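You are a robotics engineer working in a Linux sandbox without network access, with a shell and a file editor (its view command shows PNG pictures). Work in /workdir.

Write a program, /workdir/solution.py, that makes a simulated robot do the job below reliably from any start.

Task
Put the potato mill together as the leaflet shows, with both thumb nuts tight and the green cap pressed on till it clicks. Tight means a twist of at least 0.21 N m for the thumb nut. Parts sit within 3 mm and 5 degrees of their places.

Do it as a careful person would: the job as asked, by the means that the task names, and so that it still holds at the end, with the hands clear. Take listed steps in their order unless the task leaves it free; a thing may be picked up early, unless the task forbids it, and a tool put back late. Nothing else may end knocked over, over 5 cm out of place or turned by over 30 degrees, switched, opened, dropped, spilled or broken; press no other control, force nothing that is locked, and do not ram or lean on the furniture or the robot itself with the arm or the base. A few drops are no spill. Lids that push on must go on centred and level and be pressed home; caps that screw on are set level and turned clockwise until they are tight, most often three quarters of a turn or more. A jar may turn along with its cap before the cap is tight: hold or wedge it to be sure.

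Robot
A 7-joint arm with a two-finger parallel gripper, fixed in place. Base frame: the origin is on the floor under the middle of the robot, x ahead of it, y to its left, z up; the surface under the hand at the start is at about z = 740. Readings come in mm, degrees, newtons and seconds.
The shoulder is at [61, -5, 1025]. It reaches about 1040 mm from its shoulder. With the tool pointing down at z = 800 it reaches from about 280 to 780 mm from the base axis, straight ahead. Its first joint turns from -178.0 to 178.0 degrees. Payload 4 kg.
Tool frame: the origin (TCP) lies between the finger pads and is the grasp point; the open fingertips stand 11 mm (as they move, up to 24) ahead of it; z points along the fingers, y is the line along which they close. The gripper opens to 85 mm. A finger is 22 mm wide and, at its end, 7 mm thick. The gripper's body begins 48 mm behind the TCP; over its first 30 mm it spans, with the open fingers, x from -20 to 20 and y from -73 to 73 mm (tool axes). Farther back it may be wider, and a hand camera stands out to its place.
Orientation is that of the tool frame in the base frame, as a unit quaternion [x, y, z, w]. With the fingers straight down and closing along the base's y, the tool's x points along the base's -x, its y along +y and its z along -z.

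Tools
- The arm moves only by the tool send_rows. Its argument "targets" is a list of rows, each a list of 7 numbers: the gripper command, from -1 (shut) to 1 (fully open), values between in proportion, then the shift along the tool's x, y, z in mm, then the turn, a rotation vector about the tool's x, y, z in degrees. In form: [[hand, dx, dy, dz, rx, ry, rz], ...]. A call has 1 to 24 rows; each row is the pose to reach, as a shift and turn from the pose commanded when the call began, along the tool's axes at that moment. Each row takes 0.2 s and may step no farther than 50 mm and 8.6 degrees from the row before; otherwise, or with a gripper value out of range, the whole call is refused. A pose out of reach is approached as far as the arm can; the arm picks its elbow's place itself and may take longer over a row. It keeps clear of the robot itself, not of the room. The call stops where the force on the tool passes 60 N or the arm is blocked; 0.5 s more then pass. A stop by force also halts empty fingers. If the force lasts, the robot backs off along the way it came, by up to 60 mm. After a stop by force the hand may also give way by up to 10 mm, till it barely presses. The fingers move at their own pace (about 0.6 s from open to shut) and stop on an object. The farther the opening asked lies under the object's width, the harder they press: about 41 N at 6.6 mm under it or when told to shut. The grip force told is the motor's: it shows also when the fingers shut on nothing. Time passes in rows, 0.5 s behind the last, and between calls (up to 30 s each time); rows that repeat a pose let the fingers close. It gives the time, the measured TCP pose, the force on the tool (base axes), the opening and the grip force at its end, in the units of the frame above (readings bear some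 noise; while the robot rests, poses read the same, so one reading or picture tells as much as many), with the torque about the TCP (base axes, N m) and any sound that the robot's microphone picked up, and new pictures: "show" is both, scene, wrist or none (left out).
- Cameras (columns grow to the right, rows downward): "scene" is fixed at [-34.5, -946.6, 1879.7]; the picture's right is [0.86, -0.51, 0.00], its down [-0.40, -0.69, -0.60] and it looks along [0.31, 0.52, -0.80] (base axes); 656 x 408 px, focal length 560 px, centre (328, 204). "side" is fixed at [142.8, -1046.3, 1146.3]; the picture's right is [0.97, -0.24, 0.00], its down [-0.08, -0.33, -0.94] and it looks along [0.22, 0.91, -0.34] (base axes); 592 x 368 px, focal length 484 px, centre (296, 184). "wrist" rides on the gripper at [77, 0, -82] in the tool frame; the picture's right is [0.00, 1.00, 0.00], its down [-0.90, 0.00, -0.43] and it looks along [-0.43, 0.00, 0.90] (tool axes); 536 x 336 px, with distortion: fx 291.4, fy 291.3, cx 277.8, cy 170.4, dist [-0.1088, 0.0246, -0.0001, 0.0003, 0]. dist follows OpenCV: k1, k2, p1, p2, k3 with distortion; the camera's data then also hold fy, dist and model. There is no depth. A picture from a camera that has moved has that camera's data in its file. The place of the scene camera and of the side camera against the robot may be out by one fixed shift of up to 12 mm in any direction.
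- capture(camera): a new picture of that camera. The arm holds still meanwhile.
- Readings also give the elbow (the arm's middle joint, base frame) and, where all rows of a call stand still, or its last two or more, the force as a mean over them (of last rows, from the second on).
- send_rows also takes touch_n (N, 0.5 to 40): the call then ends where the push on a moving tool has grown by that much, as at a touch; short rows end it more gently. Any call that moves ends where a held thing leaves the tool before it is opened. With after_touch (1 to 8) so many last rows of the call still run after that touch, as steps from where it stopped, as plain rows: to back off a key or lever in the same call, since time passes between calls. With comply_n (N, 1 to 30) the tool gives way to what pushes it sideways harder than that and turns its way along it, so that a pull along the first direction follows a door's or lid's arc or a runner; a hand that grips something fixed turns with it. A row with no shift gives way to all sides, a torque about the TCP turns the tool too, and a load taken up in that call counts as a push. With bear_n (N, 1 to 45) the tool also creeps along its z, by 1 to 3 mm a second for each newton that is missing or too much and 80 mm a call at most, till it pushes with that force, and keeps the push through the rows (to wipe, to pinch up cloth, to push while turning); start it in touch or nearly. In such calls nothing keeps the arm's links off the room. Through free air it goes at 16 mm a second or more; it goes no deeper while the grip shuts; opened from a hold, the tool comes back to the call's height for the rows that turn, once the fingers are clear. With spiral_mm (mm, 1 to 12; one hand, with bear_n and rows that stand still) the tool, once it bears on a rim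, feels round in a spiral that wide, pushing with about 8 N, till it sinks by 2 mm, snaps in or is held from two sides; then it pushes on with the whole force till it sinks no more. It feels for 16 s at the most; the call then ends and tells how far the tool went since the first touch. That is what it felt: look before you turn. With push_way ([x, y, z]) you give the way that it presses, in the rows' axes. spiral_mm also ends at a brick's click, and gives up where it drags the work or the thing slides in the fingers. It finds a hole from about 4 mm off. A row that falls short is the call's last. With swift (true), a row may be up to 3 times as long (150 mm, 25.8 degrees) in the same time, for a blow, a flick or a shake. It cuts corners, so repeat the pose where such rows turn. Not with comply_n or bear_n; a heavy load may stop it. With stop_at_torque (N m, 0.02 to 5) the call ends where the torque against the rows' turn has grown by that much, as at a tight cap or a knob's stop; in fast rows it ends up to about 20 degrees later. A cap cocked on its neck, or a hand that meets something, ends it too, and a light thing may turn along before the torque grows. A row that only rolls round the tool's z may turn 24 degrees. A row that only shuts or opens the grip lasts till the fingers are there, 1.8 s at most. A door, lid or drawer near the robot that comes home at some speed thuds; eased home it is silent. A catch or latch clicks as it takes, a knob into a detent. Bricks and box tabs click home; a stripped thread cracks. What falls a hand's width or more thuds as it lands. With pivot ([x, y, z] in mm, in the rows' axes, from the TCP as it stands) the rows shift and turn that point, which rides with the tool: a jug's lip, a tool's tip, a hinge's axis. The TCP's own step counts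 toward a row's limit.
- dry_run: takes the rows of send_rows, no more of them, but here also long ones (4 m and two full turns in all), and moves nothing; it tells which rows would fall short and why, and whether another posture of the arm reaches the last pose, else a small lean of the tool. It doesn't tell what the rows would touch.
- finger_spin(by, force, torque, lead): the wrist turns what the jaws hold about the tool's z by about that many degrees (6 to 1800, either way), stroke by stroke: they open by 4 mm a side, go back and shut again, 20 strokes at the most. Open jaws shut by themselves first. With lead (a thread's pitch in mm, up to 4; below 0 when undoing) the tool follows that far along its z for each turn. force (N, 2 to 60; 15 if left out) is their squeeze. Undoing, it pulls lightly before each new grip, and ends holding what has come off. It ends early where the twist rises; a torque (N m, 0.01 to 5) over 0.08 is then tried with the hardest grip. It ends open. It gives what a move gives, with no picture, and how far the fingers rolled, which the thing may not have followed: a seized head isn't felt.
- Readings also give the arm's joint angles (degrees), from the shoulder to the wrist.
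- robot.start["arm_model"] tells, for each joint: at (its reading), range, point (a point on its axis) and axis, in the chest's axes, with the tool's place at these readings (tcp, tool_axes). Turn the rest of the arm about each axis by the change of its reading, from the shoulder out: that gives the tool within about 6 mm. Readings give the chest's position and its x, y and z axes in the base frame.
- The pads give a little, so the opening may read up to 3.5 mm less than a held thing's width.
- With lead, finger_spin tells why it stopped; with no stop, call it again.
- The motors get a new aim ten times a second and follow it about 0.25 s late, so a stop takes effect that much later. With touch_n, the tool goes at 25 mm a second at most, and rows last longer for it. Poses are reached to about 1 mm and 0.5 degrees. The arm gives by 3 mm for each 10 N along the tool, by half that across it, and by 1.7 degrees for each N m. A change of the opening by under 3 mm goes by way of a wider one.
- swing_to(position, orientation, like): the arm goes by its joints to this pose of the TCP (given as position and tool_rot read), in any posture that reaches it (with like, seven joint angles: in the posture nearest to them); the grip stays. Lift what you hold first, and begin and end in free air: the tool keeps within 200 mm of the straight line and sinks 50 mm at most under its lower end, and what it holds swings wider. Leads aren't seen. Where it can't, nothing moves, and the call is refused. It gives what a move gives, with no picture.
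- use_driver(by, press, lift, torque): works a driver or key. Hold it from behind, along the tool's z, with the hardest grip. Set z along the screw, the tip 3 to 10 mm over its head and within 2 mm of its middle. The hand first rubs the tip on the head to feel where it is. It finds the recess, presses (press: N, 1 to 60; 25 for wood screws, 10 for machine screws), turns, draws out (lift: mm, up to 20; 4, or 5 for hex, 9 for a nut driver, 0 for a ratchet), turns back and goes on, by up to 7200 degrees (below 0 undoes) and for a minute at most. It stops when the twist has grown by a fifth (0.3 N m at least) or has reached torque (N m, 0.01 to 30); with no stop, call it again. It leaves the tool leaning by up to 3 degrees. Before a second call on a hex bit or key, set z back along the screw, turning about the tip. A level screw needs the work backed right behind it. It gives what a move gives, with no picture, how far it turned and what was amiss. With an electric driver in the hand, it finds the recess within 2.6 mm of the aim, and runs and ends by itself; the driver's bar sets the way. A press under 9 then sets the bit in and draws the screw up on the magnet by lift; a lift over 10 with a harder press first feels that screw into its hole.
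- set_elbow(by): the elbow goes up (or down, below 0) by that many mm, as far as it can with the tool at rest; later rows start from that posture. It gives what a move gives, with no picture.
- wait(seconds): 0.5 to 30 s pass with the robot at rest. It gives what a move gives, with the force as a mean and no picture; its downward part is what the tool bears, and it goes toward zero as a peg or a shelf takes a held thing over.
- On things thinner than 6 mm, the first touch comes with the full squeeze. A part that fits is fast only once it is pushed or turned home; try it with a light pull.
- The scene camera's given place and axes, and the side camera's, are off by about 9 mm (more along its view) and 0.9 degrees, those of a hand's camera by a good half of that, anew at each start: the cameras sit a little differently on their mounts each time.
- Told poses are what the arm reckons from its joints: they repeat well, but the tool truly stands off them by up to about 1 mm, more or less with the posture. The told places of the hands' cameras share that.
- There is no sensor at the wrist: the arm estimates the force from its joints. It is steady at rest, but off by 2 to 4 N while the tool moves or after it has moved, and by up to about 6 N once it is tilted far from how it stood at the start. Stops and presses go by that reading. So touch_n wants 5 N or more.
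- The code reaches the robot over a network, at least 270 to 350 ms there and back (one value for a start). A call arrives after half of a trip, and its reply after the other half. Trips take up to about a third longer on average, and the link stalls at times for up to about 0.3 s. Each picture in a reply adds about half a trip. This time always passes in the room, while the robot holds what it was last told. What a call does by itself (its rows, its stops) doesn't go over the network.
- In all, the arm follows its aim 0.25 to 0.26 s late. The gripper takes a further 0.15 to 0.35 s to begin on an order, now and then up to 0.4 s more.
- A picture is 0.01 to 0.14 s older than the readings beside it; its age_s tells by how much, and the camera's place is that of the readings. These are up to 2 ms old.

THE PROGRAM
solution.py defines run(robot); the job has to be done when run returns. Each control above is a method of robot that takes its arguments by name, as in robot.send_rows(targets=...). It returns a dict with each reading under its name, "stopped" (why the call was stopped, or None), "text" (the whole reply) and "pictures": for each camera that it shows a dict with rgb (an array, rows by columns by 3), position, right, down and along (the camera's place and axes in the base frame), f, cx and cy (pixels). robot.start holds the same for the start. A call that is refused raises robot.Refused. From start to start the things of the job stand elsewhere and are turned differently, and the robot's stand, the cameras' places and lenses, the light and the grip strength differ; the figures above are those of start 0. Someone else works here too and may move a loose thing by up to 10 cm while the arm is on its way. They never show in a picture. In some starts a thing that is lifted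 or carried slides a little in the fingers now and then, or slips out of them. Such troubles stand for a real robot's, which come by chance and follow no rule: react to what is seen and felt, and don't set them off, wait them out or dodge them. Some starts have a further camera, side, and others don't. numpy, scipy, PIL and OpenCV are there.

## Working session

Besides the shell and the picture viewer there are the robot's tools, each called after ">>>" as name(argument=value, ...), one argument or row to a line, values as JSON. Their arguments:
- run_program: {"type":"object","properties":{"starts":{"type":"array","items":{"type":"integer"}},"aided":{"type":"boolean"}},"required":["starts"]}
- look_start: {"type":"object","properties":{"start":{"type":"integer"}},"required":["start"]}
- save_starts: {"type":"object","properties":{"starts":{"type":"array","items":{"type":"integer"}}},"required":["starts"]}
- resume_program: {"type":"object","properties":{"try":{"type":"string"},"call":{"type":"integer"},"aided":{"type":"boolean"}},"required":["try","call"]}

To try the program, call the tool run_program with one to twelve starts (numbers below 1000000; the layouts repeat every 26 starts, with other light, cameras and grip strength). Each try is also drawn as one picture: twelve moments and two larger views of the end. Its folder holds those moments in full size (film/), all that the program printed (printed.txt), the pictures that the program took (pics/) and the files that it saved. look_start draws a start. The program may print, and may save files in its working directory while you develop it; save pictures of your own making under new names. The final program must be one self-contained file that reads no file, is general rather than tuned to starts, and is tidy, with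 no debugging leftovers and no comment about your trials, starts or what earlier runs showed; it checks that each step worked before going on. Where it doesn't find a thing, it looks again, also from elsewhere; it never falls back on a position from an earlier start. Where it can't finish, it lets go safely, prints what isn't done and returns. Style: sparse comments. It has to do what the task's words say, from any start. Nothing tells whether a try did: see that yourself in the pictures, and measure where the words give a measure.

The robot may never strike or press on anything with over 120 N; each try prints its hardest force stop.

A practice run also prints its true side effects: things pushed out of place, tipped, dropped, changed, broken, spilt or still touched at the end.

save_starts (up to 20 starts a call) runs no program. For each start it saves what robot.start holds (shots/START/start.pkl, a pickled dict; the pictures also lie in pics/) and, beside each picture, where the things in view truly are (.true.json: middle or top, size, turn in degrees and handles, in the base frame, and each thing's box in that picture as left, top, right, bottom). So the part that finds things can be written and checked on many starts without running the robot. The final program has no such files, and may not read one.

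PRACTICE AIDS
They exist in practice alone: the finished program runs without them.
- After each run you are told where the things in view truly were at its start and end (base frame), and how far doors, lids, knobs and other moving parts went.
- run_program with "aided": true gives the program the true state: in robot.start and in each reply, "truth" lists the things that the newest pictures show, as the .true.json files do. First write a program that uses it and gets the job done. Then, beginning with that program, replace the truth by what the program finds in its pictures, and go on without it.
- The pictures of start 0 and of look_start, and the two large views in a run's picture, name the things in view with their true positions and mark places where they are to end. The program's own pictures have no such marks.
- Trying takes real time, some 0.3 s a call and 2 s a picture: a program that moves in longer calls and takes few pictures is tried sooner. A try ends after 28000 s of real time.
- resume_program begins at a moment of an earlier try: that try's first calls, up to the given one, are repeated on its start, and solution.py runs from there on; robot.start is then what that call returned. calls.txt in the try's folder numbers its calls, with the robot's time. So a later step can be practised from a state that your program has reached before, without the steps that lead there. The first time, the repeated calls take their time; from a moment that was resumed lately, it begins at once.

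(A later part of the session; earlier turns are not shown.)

```bash
cd /workdir; cat build.sh; wc -l src/*.py; grep -n "# DEV" src/*.py
```

```text
#!/bin/bash
# build.sh [extra dev files...] -> solution.py
cd /workdir; cat src/*.py "$@" > solution.py; python -m py_compile solution.py && wc -l solution.py
  237 src/a_geom.py
  222 src/b_parts.py
  134 src/c_view.py
  313 src/d_plan.py
  135 src/e_arm.py
  258 src/f_find.py
  675 src/g_job.py
 1974 total
src/b_parts.py:66:        self.lean = 0  # DEV
src/g_job.py:51:                n = len(self.things)  # DEV
src/g_job.py:53:                for t in self.things[n:]: log('found', t.kind.name, np.array([f[:2] for f in search.found if f[2] is t][0]), error(self, t))  # DEV
src/g_job.py:75:        log('mount', arm.mount[:3, 3], turn_of(arm.mount[:3, :3]), [k.name for k in self.missing()]); np.save('mount.npy', arm.mount)  # DEV
src/g_job.py:100:        log('base now', (now - before)[:3, 3], error(self, base))  # DEV
src/g_job.py:123:                log('lead', kind.name, lead.middle(), error(self, lead))  # DEV
src/g_job.py:249:        log('pick', thing.kind.name, 'lean', grip.lean, 'cost', self.plan.cost, 'support', share(counts), 'moved', moved, error(self, Thing(thing.kind, seen)))  # DEV
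src/g_job.py:257:        log('width', arm.width, grip.width)  # DEV
src/g_job.py:309:        log('in hand', share(fits[0][1]), share(counts), 'shift', (inv(tool) @ T - self.held)[:3, 3], 'turn', turn_of((inv(tool) @ T @ inv(self.held))[:3, :3]), error(self, Thing(thing.kind, T)))  # DEV
src/g_job.py:351:        log('mate', counts, (T - mate.T)[:3, 3], turn_of(T[:3, :3] @ mate.T[:3, :3].T), error(self, Thing(mate.kind, T)))  # DEV
src/g_job.py:388:            tried = shifted(tried, astray(step))  # DEV
src/g_job.py:391:            log('down left', arm.T[2, 3] - T[2, 3] - end, 'rise', rise, (arm.T - T)[:2, 3], arm.reply['force'])  # DEV
src/g_job.py:394:                log('felt', arm.T[2, 3] - T[2, 3] - end, (arm.T - T)[:2, 3], arm.reply['force'])  # DEV
src/g_job.py:418:        log('placed', share(counts), (T - thing.T)[:3, 3], error(self, Thing(thing.kind, T)))  # DEV
src/g_job.py:463:                log('knocked out', step.kind.name, evidence, support)  # DEV
src/g_job.py:474:        log('seated?', (thing.T - seat)[:3, 3], share(search.judge(thing, views, self.things)))  # DEV
src/g_job.py:479:            log('perched?', evidence, support, thing and error(self, thing))  # DEV
src/g_job.py:506:            log('plan', [(m.thing.kind.name, round(m.grip.lean), round(m.cost)) for m in moves], moves[0].release)  # DEV
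src/g_job.py:517:                log('rescue', kind.name, plan.cost, plan.grip.width, angle((plan.start @ plan.grip.T)[:3, 2], -Z))  # DEV
src/g_job.py:534:            log('TROUBLE', why)  # DEV
src/g_job.py:546:                log('clearing', step.kind.name, plan.cost, plan.goal[:3, 3])  # DEV
src/g_job.py:592:        log('wrench', torque, (stopped or '')[:30], self.arm.reply['wrist_torque'][2], self.arm.reply['gripper_force'])  # DEV
src/g_job.py:620:            log('stroke', grip.lean, len(path), posture(path[0]), posture(path[-1]))  # DEV
src/g_job.py:627:                log('TROUBLE', why)  # DEV
src/g_job.py:637:        log('=====', step.kind.name, self.arm.robot.n, dump(self))  # DEV
```

```bash
cd /workdir; cat src/a_geom.py src/b_parts.py src/c_view.py
```

```text
"""Assembles the potato mill. Lengths are in mm, angles in degrees, poses are 4x4 matrices."""
import collections
import contextlib
import copy
import itertools

import cv2
import numpy as np
from scipy import ndimage
from scipy.spatial import ConvexHull, KDTree
from scipy.spatial.transform import Rotation

X, Y, Z = np.eye(3)
norm = np.linalg.norm


class Failed(Exception):
    pass


class Unreached(Failed):
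    """A move ended at the arm's own limits, without meeting anything."""


# ---------------------------------------------------------------- geometry

def unit(v):
    v = np.asarray(v, float)
    return v / (norm(v, axis=-1, keepdims=True) + 1e-12)


def turn(vec):
    return cv2.Rodrigues(np.radians(np.asarray(vec, float)))[0]


def turn_of(R):
    return Rotation.from_matrix(R).as_rotvec(degrees=True)


def rx(a):
    return turn([a, 0, 0])


def ry(a):
    return turn([0, a, 0])


def rz(a):
    return turn([0, 0, a])


def pose(p=(0, 0, 0), R=None):
    T = np.eye(4)
    T[:3, 3] = p
    if R is not None:
        T[:3, :3] = R
    return T


def inv(T):
    return pose(-T[:3, :3].T @ T[:3, 3], T[:3, :3].T)


def apply(T, P):
    return np.asarray(P, float) @ T[:3, :3].T + T[:3, 3]


def shifted(T, d):
    return pose(d) @ T


def nudged(T, x):
    """T shifted by x[:3] and turned about its own origin by x[3:], in the outer axes."""
    return pose(T[:3, 3] + x[:3], turn(x[3:]) @ T[:3, :3])


def swung(T, point, vec):
    """T turned about a point."""
    return pose(point, turn(vec)) @ pose(-point) @ T


def bearing(v):
    return np.degrees(np.arctan2(v[1], v[0]))


def angle(a, b):
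    return np.degrees(np.arccos(np.clip(unit(a) @ unit(b), -1, 1)))


def wrap(a, period=360):
    return (a + period / 2) % period - period / 2


def align(a, b):
    """The smallest turn that takes direction a to b."""
    axis = np.cross(a, b)
    return turn(unit(axis if norm(axis) > 1e-9 else np.cross(a, [.6, .8, 0])) * angle(a, b))


def spread(length, step, most=400):
    n = int(np.clip(length / step, 1, most))
    return (np.arange(n) + .5) / n


class Lathe:
    """A profile of (radius, height) points, turned about an upright axis."""

    def __init__(self, profile, x=0, y=0):
        p = np.array(profile, float)
        self.a, self.b, self.at = p[:-1], p[1:], x * X + y * Y
        way = unit(self.b - self.a)
        sharp = (way * np.roll(way, 1, 0)).sum(1) < .9
        self.rings = [r for r in np.vstack([self.a[sharp], p[-1:][:int(any(p[0] != p[-1]))]]) if r[0] > 0]
        rise = np.where(self.b[:, 1] == self.a[:, 1], .005, self.b[:, 1] - self.a[:, 1])
        self.rise, self.slope = rise, (self.b[:, 0] - self.a[:, 0]) / rise

    def blocks(self, P, D, far):
        P = P - self.at
        r, k = self.a[:, 0] + self.slope * (P[:, 2:] - self.a[:, 1]), self.slope * D[:, 2:]
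        a = (D[:, :2] ** 2).sum(1)[:, None] - k * k + 1e-12
        b = (P[:, :2] * D[:, :2]).sum(1)[:, None] - r * k
        disc = b * b - a * ((P[:, :2] ** 2).sum(1)[:, None] - r * r)
        t = (-b + np.sqrt(abs(disc)) * np.array([1, -1])[:, None, None]) / a
        s = (P[:, 2:] + t * D[:, 2:] - self.a[:, 1]) / self.rise
        return ((disc > 0) & (t > .4) & (t < far[:, None]) & (s >= 0) & (s <= 1)).any((0, 2))

    def edges(self, eye, step):
        P, T = [], []
        for r, z in self.rings:
            t = 2 * np.pi * spread(2 * np.pi * r, step, 70)
            P.append(np.c_[r * np.cos(t), r * np.sin(t), z + 0 * t])
            T.append(np.c_[-np.sin(t), np.cos(t), 0 * t])
        e = eye - self.at
        for a, b, k in zip(self.a, self.b, self.slope):
            c = (a[0] + k * (e[2] - a[1])) / (norm(e[:2]) + 1e-9)
            if abs(c) < .99 and norm(b - a) > step:
                s = a + (b - a) * spread(norm(b - a), step, 30)[:, None]
                for t in np.arctan2(e[1], e[0]) + np.arccos(c) * np.array([1, -1]):
                    M = np.array([[np.cos(t), np.sin(t), 0], Z])
                    P.append(s @ M)
                    T.append(np.tile(unit(b - a) @ M, (len(s), 1)))
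        return np.vstack(P) + self.at, np.vstack(T)

    def skin(self, step):
        out = []
        for a, b in zip(self.a, self.b):
            for r, z in np.linspace(a, b, int(norm(b - a) / step) + 2):
                t = 2 * np.pi * spread(2 * np.pi * r, min(step, r + .1))
                out.append(np.c_[r * np.cos(t), r * np.sin(t), z + 0 * t])
        return np.vstack(out) + self.at

    def covers(self, P):
        r = norm((P - self.at)[:, :2], axis=1)
        z = np.r_[self.a[:, 1], self.b[:, 1]]
        return (r < self.a[:, 0].max() - .2) & (P[:, 2] > z.min() - .1) & (P[:, 2] < z.max() + .1)


class Hub(Lathe):
    """Stands on a face of its own colour, against which its far side does not show."""

    def edges(self, eye, step):
        P, T = super().edges(eye, step)
        keep = (P[:, :2] @ unit(eye[:2]) > 0) | (norm(P[:, :2], axis=1) < self.a[:, 0].mean())
        return P[keep], T[keep]


class Box:
    def __init__(self, centre, size, R=None, rounding=0):
        self.T, self.half, self.rounding = pose(centre, R), np.array(size) / 2, rounding

    def local(self, P):
        return (P - self.T[:3, 3]) @ self.T[:3, :3]

    def blocks(self, P, D, far):
        P, D = self.local(P), D @ self.T[:3, :3] + 1e-12
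        half = self.half - .45 * self.rounding
        t0, t1 = (-half - P) / D, (half - P) / D
        return np.minimum(np.maximum(t0, t1).min(1), far) > np.maximum(np.minimum(t0, t1).max(1), 0) + .2

    def edges(self, eye, step):
        P, T = [], []
        for i, u, v in itertools.product(range(3), (-1, 1), (-1, 1)):
            s = 2 * spread(2 * self.half[i], step, 40) - 1
            edge = np.roll(np.c_[s, u + 0 * s, v + 0 * s], i, 1) * (self.half - self.rounding)
            if self.rounding:
                out = unit(np.cross(np.eye(3)[i], self.local(eye) - edge))
                facing = np.sign(out * np.roll([0, u, v], i)).sum(1, keepdims=True)
                edge += self.rounding * out * np.trunc(facing / 2)
            P.append(edge)
            T.append(np.tile(self.T[:3, i], (len(s), 1)))
        return apply(self.T, np.vstack(P)), np.vstack(T)

    def skin(self, step):
        axes = [np.linspace(-h, h, int(2 * h / step) + 2) for h in self.half]
        P = np.stack(np.meshgrid(*axes), -1).reshape(-1, 3)
        return apply(self.T, P[(abs(P) > self.half - 1e-6).any(1)])

    def covers(self, P):
        return (abs(self.local(P)) < self.half + .1).all(1)

    def gap(self, P):
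        d = abs(self.local(P)) - self.half
        return norm(np.maximum(d, 0), axis=1) + np.minimum(d.max(1), 0)


class Shape:
    """`vivid` is how much more colour counts than brightness at its edges."""

    def __init__(self, *solids, vivid=1):
        self.solids, self.vivid = solids, vivid
        self.cloud = np.vstack([s.skin(5) for s in solids])
        self.middle = (self.cloud.min(0) + self.cloud.max(0)) / 2
        self.radius = norm(self.cloud - self.middle, axis=1).max()

    def hides(self, P, eye):
        return np.any([s.blocks(P, unit(eye - P), norm(eye - P, axis=1)) for s in self.solids], 0)

    def edges(self, eye, step):
        """Points and tangents of the edges and outlines that show from eye."""
        found = []
        for s in self.solids:
            P, T = s.edges(eye, step)
            keep = ~np.any([o.covers(P) & (o is not s) for o in self.solids], 0)
            found.append(np.c_[P, T][keep])
        found = np.vstack(found)
        found = found[~self.hides(found[:, :3], eye)]
        return found[:, :3], found[:, 3:]


def tube(outer, bore, height, bevel=1., x=0, z=0):
    top = z + height
    inside = [(bore, top - bevel), (bore, z + bevel)] if bevel else []
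    return Lathe([(bore + bevel, z), (outer, z), (outer, top), (bore + bevel, top), *inside, (bore + bevel, z)], x)


def rod(radius, low, high, x=0, y=0):
    return Lathe([(0, low), (radius, low), (radius, high), (0, high)], x, y)


# ---------------------------------------------------------------- the hand

DOWN = np.diag([-1., 1, -1])
CAMERA = pose([76.8, 0, -81.6], np.array([[0, 1, 0], [-.9026, 0, -.4303], [-.4303, 0, .9026]]).T)


def fingertip(width):
    return np.sqrt(57.15 ** 2 - (width / 2 - 5.2) ** 2) - 32.9


def hand_spans(width):
    """Lowest and highest corner of the boxes that hold the hand's +y half, fingers first."""
    y, z = width / 2, fingertip(width)
    return np.array([[(-11, y, z - 38), (11, y + 7.5, z)],
                     [(-7, y, z - 38), (7, y + 9, z - 14)],
                     [(-13, y, z - 50), (13, y + 15, z - 39)],
                     [(-21, y, z - 66), (21, y + 34, z - 47)],
                     [(-22, 0, -100), (22, 74, -47)],
                     [(-40, 0, -150), (40, 45, -73)],
                     [(-64, 0, -117), (103, 20, -73)],
                     [(28, 0, -167), (82, 48, -133)],
                     [(-50, 0, -350), (50, 50, -140)]], float)


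def fingers(width):
    """What the hand camera sees of them."""
    pieces = [((3.7, -20.5), (23, 8, 35), 0), ((9, -27), (16, 9, 38), 0), ((8, -57), (30, 16, 38), 0),
              ((30, -66), (28, 50, 20), -40)]
    return Shape(*[Box([0, k * (width / 2 + y), fingertip(width) + z], size, rx(k * slant))
                   for (y, z), size, slant in pieces for k in (1, -1)])


# ---------------------------------------------------------------- the parts

TABLE = 740.
POST = 94.
ROUND = [pose(R=rz(a)) for a in range(0, 360, 15)]
HALVES = [pose(), pose(R=rz(180))]
LEANS = (0, 12, -12, 24, -24, 36, -36, 48, -48)


class Grip:
    """The tool's pose on a part, with the fingertips `depth` beyond the point `at`."""

    def __init__(self, at, width, depth, lean=0, roll=0, yaw=0, cost=0., spare=14):
        R = rx(roll) @ ry(lean) @ DOWN
        self.T = pose(R=rz(yaw)) @ pose(at - R[:, 2] * (fingertip(width) - depth), R)
        self.at, self.width, self.open = rz(yaw) @ at, width, width + spare
        self.lean, self.cost = lean, cost + abs(wrap(lean, 180)) / 12
        self.least = max(1.5, width - 5)

    def narrowed(self):
        """The same for tight places, with the fingers opened less and not as deep."""
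        grip = copy.copy(self)
        grip.T, grip.open, grip.cost = self.T @ pose(-1.5 * Z), self.open - 7, self.cost + 7
        return grip


class Pinch:
    """A makeshift grip, in which the part may turn as the fingers shut."""

    def __init__(self, T, width, cost):
        self.T, self.at, self.width, self.open, self.least, self.cost = T, T[:3, 3], width, width + 7, 3, cost
        self.lean = 0  # DEV


def grips_at(at, width, depth, yaws=(0,), leans=LEANS, **more):
    """Grips at several leans, each with the fingers' lowest corner `depth` under `at`."""
    return [Grip(np.array(at, float), width, (depth - 11 * abs(np.sin(a))) / np.cos(a), np.degrees(a), yaw=yaw, **more)
            for a in np.radians(leans) for yaw in yaws]


def tipping_grips(height, width, yaws=(0,), leans=(45, -45)):
    """Slanted grips that clear the table whether the part stands or lies."""
    return [Grip(height * Z, width, -.5, lean, yaw=yaw, cost=2) for lean in leans for yaw in yaws]


def side_grips(height, width, depth, yaws=(0,), leans=LEANS[:5], cost=0):
    """Grips from above on a part that lies on its side."""
    return [Grip(height * Z, width, depth - abs(off) / 5.5, side + off, yaw=yaw, cost=cost + abs(off) / 12 - 5)
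            for side in (90, -90) for off in leans for yaw in yaws]


def end_grips(length, width):
    """Grips on the two ends of a round part that lies on its side."""
    return [Grip(length / 2 * Z, length, width / 2 - up, roll=roll, cost=9 + up) for roll in (90, -90) for up in (3, 6)]


def sleeve_grips(length, width):
    height = length - min(10, .3 * length)
    return (grips_at(height * Z, width, 13) + tipping_grips(height, width) + side_grips(length / 2, width, 7)
            + side_grips(length - 8, width, 7, leans=LEANS[:7], cost=9) + end_grips(length, width))


def knob_grips(height, width, depth, top):
    """For a squat part, which may also lie on its side or its head; the slanted ones just clear the table each way."""
    grips = grips_at(height * Z, width, depth, leans=LEANS[:5]) + grips_at(height * Z, width, depth, leans=LEANS[5:7], cost=9)
    grips += side_grips(height, width, 7) + [Grip(height * Z, width, 2.5, 180)]
    for lean in (36, 45, 54, 126, 135, 144):
        sin, cos = np.sin(np.radians(lean)), abs(np.cos(np.radians(lean)))
        reach = (width / 2 - 1.8 - 11 * cos) / sin
        up = 1.8 + 11 * sin + reach * cos
        grips += [Grip((up if lean < 90 else top - up) * Z, width, reach, k * lean, cost=2) for k in (1, -1)]
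    return grips + end_grips(top, width)


def rim_grips(radius, height, slant, yaws=(0,), cost=0):
    return [g for k in (1, -1) for g in grips_at([0, k * radius, height], 3, 11, k * np.array(yaws), LEANS[:7],
                                                 roll=-k * slant, cost=cost, spare=17)]


# Colour tests on the logs of brightness (l), red over green (a) and green over blue (b), all 0 for the table.
TINTS = {
    "red": lambda l, a, b: (a > .25) & (b < .45 * a),
    "green": lambda l, a, b: a < -.12,
    "brass": lambda l, a, b: (b > .18) & (a < .55 * b) | (l > .2) & (a < .01) & (b > .05),
    "cream": lambda l, a, b: (b > .08) & (b < .42) & (a < .68 * b) & (l > -1.4),
    "wood": lambda l, a, b: (a > .14) & (b > .8 * a) & (b < 1.9 * a),
    "black": lambda l, a, b: (l < -.65) & (a < .2 - .08 * l) & (b < .15 - .08 * l) | (l < -2) & (a < .75),
    "grey": lambda l, a, b: (abs(a) < .15) & (abs(b) < .09) & (l > -1.6),
    "paper": lambda l, a, b: (b > .025) & (b < .12) & (l > -.6),
}


class Kind:
    """`turns` are the poses that leave a part looking the same, `rests` the tilts (about x) at which it can lie."""

    def __init__(self, name, tint, shape, turns=(pose(),), grips=(), rests=(), flips=False, roll=0):
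        self.name, self.tint, self.shape, self.turns, self.roll = name, tint, shape, turns, roll
        self.grips = [*grips, *(g.narrowed() for g in grips)]
        self.height, self.rests = shape.cloud[:, 2].max(), (0, *rests)
        self.flips = [pose(), pose(self.height * Z, rx(180))][:1 + flips]

    def lying(self, spot, tilt, yaw):
        """The pose with the part's middle over a spot on a surface."""
        R = rz(yaw) @ rx(tilt) @ rz(self.roll * (tilt != 0))
        return pose(spot - R @ self.shape.middle * [1, 1, 0] - (self.shape.cloud @ R[2]).min() * Z, R)

    def yaws(self, tilt, step):
        if tilt % 180 == 0 and self.turns is ROUND:
            return [0]
        same = len(self.flips) > 1 or tilt % 180 == 0 and self.turns is HALVES
        return np.arange(0, 180 if same else 360, step)


FINE = range(0, 180, 10)
BASE = Kind("base", "red", Shape(
    Box(11 * Z, [234.5, 139.5, 14], rounding=3.7), tube(50, 46.3, 6.3, 0, z=18), rod(2, 0, 4),
    *[Lathe([(4, 18), (4, 160), (3, 162), (0, 162)], x) for x in (POST, -POST)]), HALVES)
BLACK = Kind("black sleeve", "black", Shape(tube(10, 4.4, 60)), ROUND, sleeve_grips(60, 20), [90], True)
CREAM = Kind("cream sleeve", "cream", Shape(tube(10, 4.4, 52), vivid=3.5), ROUND, sleeve_grips(52, 20), [90], True)
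COLLAR = Kind("brass collar", "brass", Shape(tube(11.25, 6.2, 24)), ROUND, sleeve_grips(24, 22.4), [90], True)
BOWL = Kind("bowl", "grey", Shape(
    Lathe([(0, 0), (41, 0), (57, 28.6), (60, 52), (57.5, 52), (54.3, 29.4), (38.8, 3.3), (0, 3.3)])),
    ROUND, rim_grips(57.8, 45, 7.3), [180])
HOPPER = Kind("hopper", "grey", Shape(
    Lathe([(39.5, 0), (50, 0), (50, 10), (69, 52), (65.5, 52), (47.8, 10), (47.8, 4), (39.5, 4), (39.5, 0)]),
    *[s for k in (1, -1) for s in (tube(13, 4.7, 8, 1.2, k * POST), Box([k * 68, 0, 4], [36, 20, 8]))]),
    HALVES, rim_grips(64, 45, 24, (45, 60))  # These keep an ear in the camera's view.
    + rim_grips(64, 45, 24, (-30, 30), 1.5) + rim_grips(64, 45, 24, (-60, -45, -15, 0, 15), 4))
SIEVE = Kind("sieve disc", "grey", Shape(tube(46, 4.4, 3, 0), tube(11, 4.4, 16, 1.6, z=3)), ROUND,
             grips_at(13 * Z, 22, 8))
SPINDLE = Kind("spindle", "grey", Shape(
    Lathe([(0, 0), (3, 0), (4, 2), (4, 16.3), (0, 16.3)]), rod(11.9, 16.3, 28.2), rod(5.9, 28.2, 69.5),
    Box(76.4 * Z, [7.8, 7.8, 13.8]), Lathe([(0, 83.3), (3, 83.3), (3, 93.5), (2.1, 95), (0, 95)]),
    *[Box([k * 27.5, 0, 13.3], [28.2, 29.4, 2.3], rx(k * 42.4)) for k in (1, -1)]),
    HALVES, grips_at(55 * Z, 12, 13, FINE) + tipping_grips(41, 12, FINE[7:12], (45, -45, 51, -51))
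    + side_grips(43, 12, 6, FINE[7:12]) + side_grips(57, 12, 4, FINE[7:12]), [97.8], roll=-2)
BRIDGE = Kind("bridge", "red", Shape(
    tube(17, 6.6, 12, 1.8),
    *[s for k in (1, -1) for s in (tube(14, 4.5, 12, 1.8, k * POST), Box([k * 48, 0, 6], [72, 17, 12]))]),
    HALVES, grips_at([42, 0, 6], 17, 4) + grips_at([-42, 0, 6], 17, 4, cost=2)
    + grips_at(6 * Z, 34, 4, (30, -30, 45, -45), cost=4), flips=True)
NUT = Kind("thumb nut", "brass", Shape(
    Hub([(4.3, 0), (8.5, 0), (8.5, 4.4), (4.3, 4.4), (4.3, 0)]), tube(14.6, 4.3, 10.6, z=4.4)),
    ROUND, knob_grips(10, 29, 7, 15), [180, 90])
CRANK = Kind("crank", "grey", Shape(
    Box(7 * Z, [21.5, 21.5, 14]), Box(14.1 * Z, [9.7, 9.7, .1]), Box(5 * Z, [104, 12, 10]), rod(10.7, 0, 17, -52),
    Lathe([(0, 0), (8.8, 0), (8.8, 14), (6.3, 26), (10.9, 39.5), (6, 50), (0, 50)], 52)),
    grips=grips_at(7 * Z, 21.5, 5) + grips_at(7 * Z, 21.5, 5, (180,), cost=1.5)
    + [Grip(rz(-a) @ [52, 0, 39.5] + ry(lean) @ X * np.copysign(4, lean), 21.8, 6.5, lean, yaw=a, cost=22)
       for a in (90, -90) for lean in (38, -38, 52, -52)]
    + [g for roll in (90, -90) for g in grips_at(7 * Z, 14, 7, (0, 180), LEANS[:5], roll=roll, cost=2)],
    rests=[90, -90])
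CAP = Kind("cap", "green", Shape(Lathe([(0, 12), (3.2, 12), (3.2, 0), (9.85, 0), (9.85, 15), (8.5, 17), (4, 18), (0, 18)])),
           ROUND, knob_grips(9, 20, 6.5, 18), [180, 90])
STAND = Kind("parts stand", "wood", Shape(
    Box(5 * Z, [200, 125, 10]), Lathe([(9.5, 10), (9.5, 23), (4.4, 23), (4.4, 10)], -44.5, -27),
    *[rod(3.4, 10, 32, x, 37.5) for x in (-75, -25, 25, 75)]))
LEAFLET = Kind("leaflet", "paper", Shape(
    Box([0, -19, 132.7], [420, 3, 301], rx(-29)), Box([0, -27.3, 121.4], [408, .1, 264.5], rx(-29)),
    Box([152.7, -73.5, 38.8], [93, .1, 55.5], rx(-29)), Box([0, 45, 65], [4, 100, 130])))


# The height of the surfaces on which other things can lie.
DECKS = {STAND: 10, BRIDGE: 12, BASE: 18, BOWL: 3.3, SIEVE: 3}
# The radius and height of rims round a plain inside.
RIMS = {BOWL: (59, 52), HOPPER: (67, 52)}


class Thing:
    def __init__(self, kind, T):
        self.kind, self.shape, self.T, self.placed = kind, kind.shape, T, False

    def cloud(self):
        return apply(self.T, self.shape.cloud)

    def middle(self):
        return apply(self.T, self.shape.middle)

    def neighbours(self, things):
        return [(t.shape, t.T) for t in things
                if t is not self and norm(t.middle() - self.middle()) < t.shape.radius + self.shape.radius + 90]

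    def upright(self):
        return max((self.T @ F)[2, 2] for F in self.kind.flips) > .9

    def leeway(self, mm):
        """How far each shift and turn may be off for a thing at rest."""
        return [mm, mm, 0, 0, 0, 0 if self.kind.turns is ROUND and abs(self.T[2, 2]) > .99 else mm]


# ---------------------------------------------------------------- pictures and model fitting

class View:
    """One picture. `told` is the camera's pose as read, `mount` the correction found for it."""

    def __init__(self, pic, mount=None):
        self.rgb = cv2.GaussianBlur(np.asarray(pic["rgb"], np.float32), (0, 0), .6)
        R = Rotation.from_matrix(np.c_[pic["right"], pic["down"], pic["along"]]).as_matrix()
        self.told = pose(pic["position"], R)
        self.T = self.told if mount is None else self.told @ mount
        self.f = np.array([pic["f"], pic.get("fy", pic["f"])])
        self.centre = np.array([pic["cx"], pic["cy"]])
        self.dist = np.array(pic.get("dist", np.zeros(5)))
        self.size = np.array(self.rgb.shape[1::-1])
        self.blockers = []

    def pixels(self, P, T=None):
        C = apply(inv(self.T if T is None else T), P)
        xy = np.clip(C[..., :2] / np.maximum(C[..., 2:], 1), -1.6, 1.6)
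        x, y, (k1, k2, p1, p2) = xy[..., :1], xy[..., 1:], self.dist[:4]
        r = x * x + y * y
        xy = xy * (1 + k1 * r + k2 * r * r + 2 * (p1 * y + p2 * x)) + r * [p2, p1]
        return xy * self.f + self.centre

    def inside(self, uv, margin=3):
        return ((uv > margin) & (uv < self.size - 1 - margin)).all(-1)

    def sample(self, image, uv):
        if not uv.size:
            return np.zeros(uv.shape[:-1] + image.shape[2:])
        out = cv2.remap(image, np.float32(uv).reshape(len(uv), -1, 2), None, cv2.INTER_LINEAR,
                        borderMode=cv2.BORDER_REPLICATE)
        return out.reshape(uv.shape[:-1] + image.shape[2:])

    def clear(self):
        """1 where the fingers leave the picture free."""
        mask = np.ones(self.rgb.shape[:2], np.float32)
        for shape, T in self.blockers:
            for solid in shape.solids:
                cv2.fillConvexPoly(mask, cv2.convexHull(np.int32(self.pixels(apply(T, solid.skin(20))))), 0)
        return mask

    def shows(self, P, others=()):
        ok = self.inside(self.pixels(P))
        for shape, T in [*self.blockers, *others]:
            if ok.any():
                ok[ok] = ~shape.hides(apply(inv(T), P[ok]), apply(inv(T), self.T[:3, 3]))
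        return ok

    def outline(self, shape, T, others=(), spacing=2.5):
        """Visible edge points of a shape (in its own frame) and their normals in the picture."""
        eye = apply(inv(T), self.T[:3, 3])
        P, way = shape.edges(eye, spacing * norm(eye - shape.middle) / self.f[0])
        keep = self.shows(apply(T, P), others)
        P, way = P[keep], way[keep]
        d = self.pixels(apply(T, P + .1 * way)) - self.pixels(apply(T, P))
        return P, unit(d) @ [[0, 1], [-1, 0]]

    def match(self, shape, T, reach, others=()):
        """For each edge point, the picture's edge within `reach` pixels of it and its weight."""
        P, n = self.outline(shape, T, others)
        uv = self.pixels(apply(T, P))
        s = np.arange(-np.ceil(reach) - 1, np.ceil(reach) + 1.1, .5)
        line = uv[:, None] + s[:, None] * n[:, None]
        side = (n @ [[0, 1], [-1, 0]])[:, None]
        rgb = sum(self.sample(self.rgb, line + k * side) for k in (-1, 0, 1)) / 3
        g = rgb[:, 2:] - rgb[:, :-2]
        g = norm(g + (shape.vivid - 1) * (g - g.mean(2, keepdims=True)), axis=2)
        lo, mid, hi = g[:, :-2], g[:, 1:-1], g[:, 2:]
        contrast = mid / np.sqrt(rgb[:, 2:-2].sum(2) + 30)
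        strength = np.where((mid >= lo) & (mid > hi) & (contrast > .17), contrast / (contrast + .5), 0)
        i = np.arange(len(P)), (strength * np.exp(-(s[2:-2] / reach) ** 2)).argmax(1)
        off = s[2:-2][i[1]] + .25 * (hi[i] - lo[i]) / np.maximum(2 * mid[i] - lo[i] - hi[i], 1e-6)
        return P, n, uv + np.clip(off, -reach - 1, reach + 1)[:, None] * n, strength[i]

    def support(self, shape, T, others=(), tolerance=1.):
        """How many edge points show, and how many of them the picture bears out."""
        P, n, uv, w = self.match(shape, T, 2, others)
        near = abs(((self.pixels(apply(T, P)) - uv) * n).sum(1)) < tolerance
        return np.array([len(P), (near & (w > 0)).sum()])


def descend(misfit, x, weight, leeway, scale):
    """Robust Gauss-Newton steps; each x stays near 0 as far as its leeway says."""
    for _ in range(2):
        r = misfit(x)
        J = np.stack([(misfit(x + d) - r) / .01 for d in .01 * np.eye(len(x))], 1)
        for _ in range(2):
            w = weight / (1 + (r / scale) ** 2)
            step = -np.linalg.solve(J.T * w @ J + np.diag(leeway ** -2.), J.T @ (w * r) + x / leeway ** 2)
            x, r = x + step, r + J @ step
    return x


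def fit(shape, T, views, leeway, reaches=(3, 2, 1.5, 1.2), others=(), frame=np.eye(3)):
    """Moves T onto the edges. `leeway` is that of each shift and turn in `frame` (0: fixed)."""
    leeway = np.array(leeway, float)
    axes = np.kron(np.eye(2), frame)[:, leeway > 0]
    x = np.zeros(axes.shape[1])
    for reach in reaches:
        seen = [(v, *v.match(shape, nudged(T, axes @ x), reach, others)) for v in views]

        def misfit(x):
            M = nudged(T, axes @ x)
            return np.hstack([((v.pixels(apply(M, P)) - uv) * n).sum(1) for v, P, n, uv, _ in seen])

        x = descend(misfit, x, np.hstack([s[4] for s in seen]), leeway[leeway > 0], .4 * reach)
    return nudged(T, axes @ x)


def calibrate(views, things, mount, reaches):
    """Adjusts the hand camera's mount and the things' places together, so that all views agree."""
    def posed(i, x):
        dx, dy, yaw = x[6 + 3 * i:9 + 3 * i]
        return nudged(things[i].T, np.array([dx, dy, 0, 0, 0, yaw]))

    x = np.zeros(6 + 3 * len(things))
    leeway = np.array([4, 4, 4, .7, .7, .7] + [8, 8, 4] * len(things))
    for reach in reaches:
        seen = [(v, i, *v.match(t.shape, posed(i, x), reach)) for v in views for i, t in enumerate(things)
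                if v.inside(v.pixels(t.middle()), -60)]

        def misfit(x):
            M, T = mount @ nudged(np.eye(4), x[:6]), [posed(i, x) for i in range(len(things))]
            return np.hstack([((v.pixels(apply(T[i], P), v.told @ M) - uv) * n).sum(1) for v, i, P, n, uv, _ in seen])

        x = descend(misfit, x, np.hstack([s[-1] for s in seen]), leeway, .4 * reach)
        for v in views:
            v.T = v.told @ mount @ nudged(np.eye(4), x[:6])
    for i, t in enumerate(things):
        t.T = posed(i, x)
    return mount @ nudged(np.eye(4), x[:6])
```

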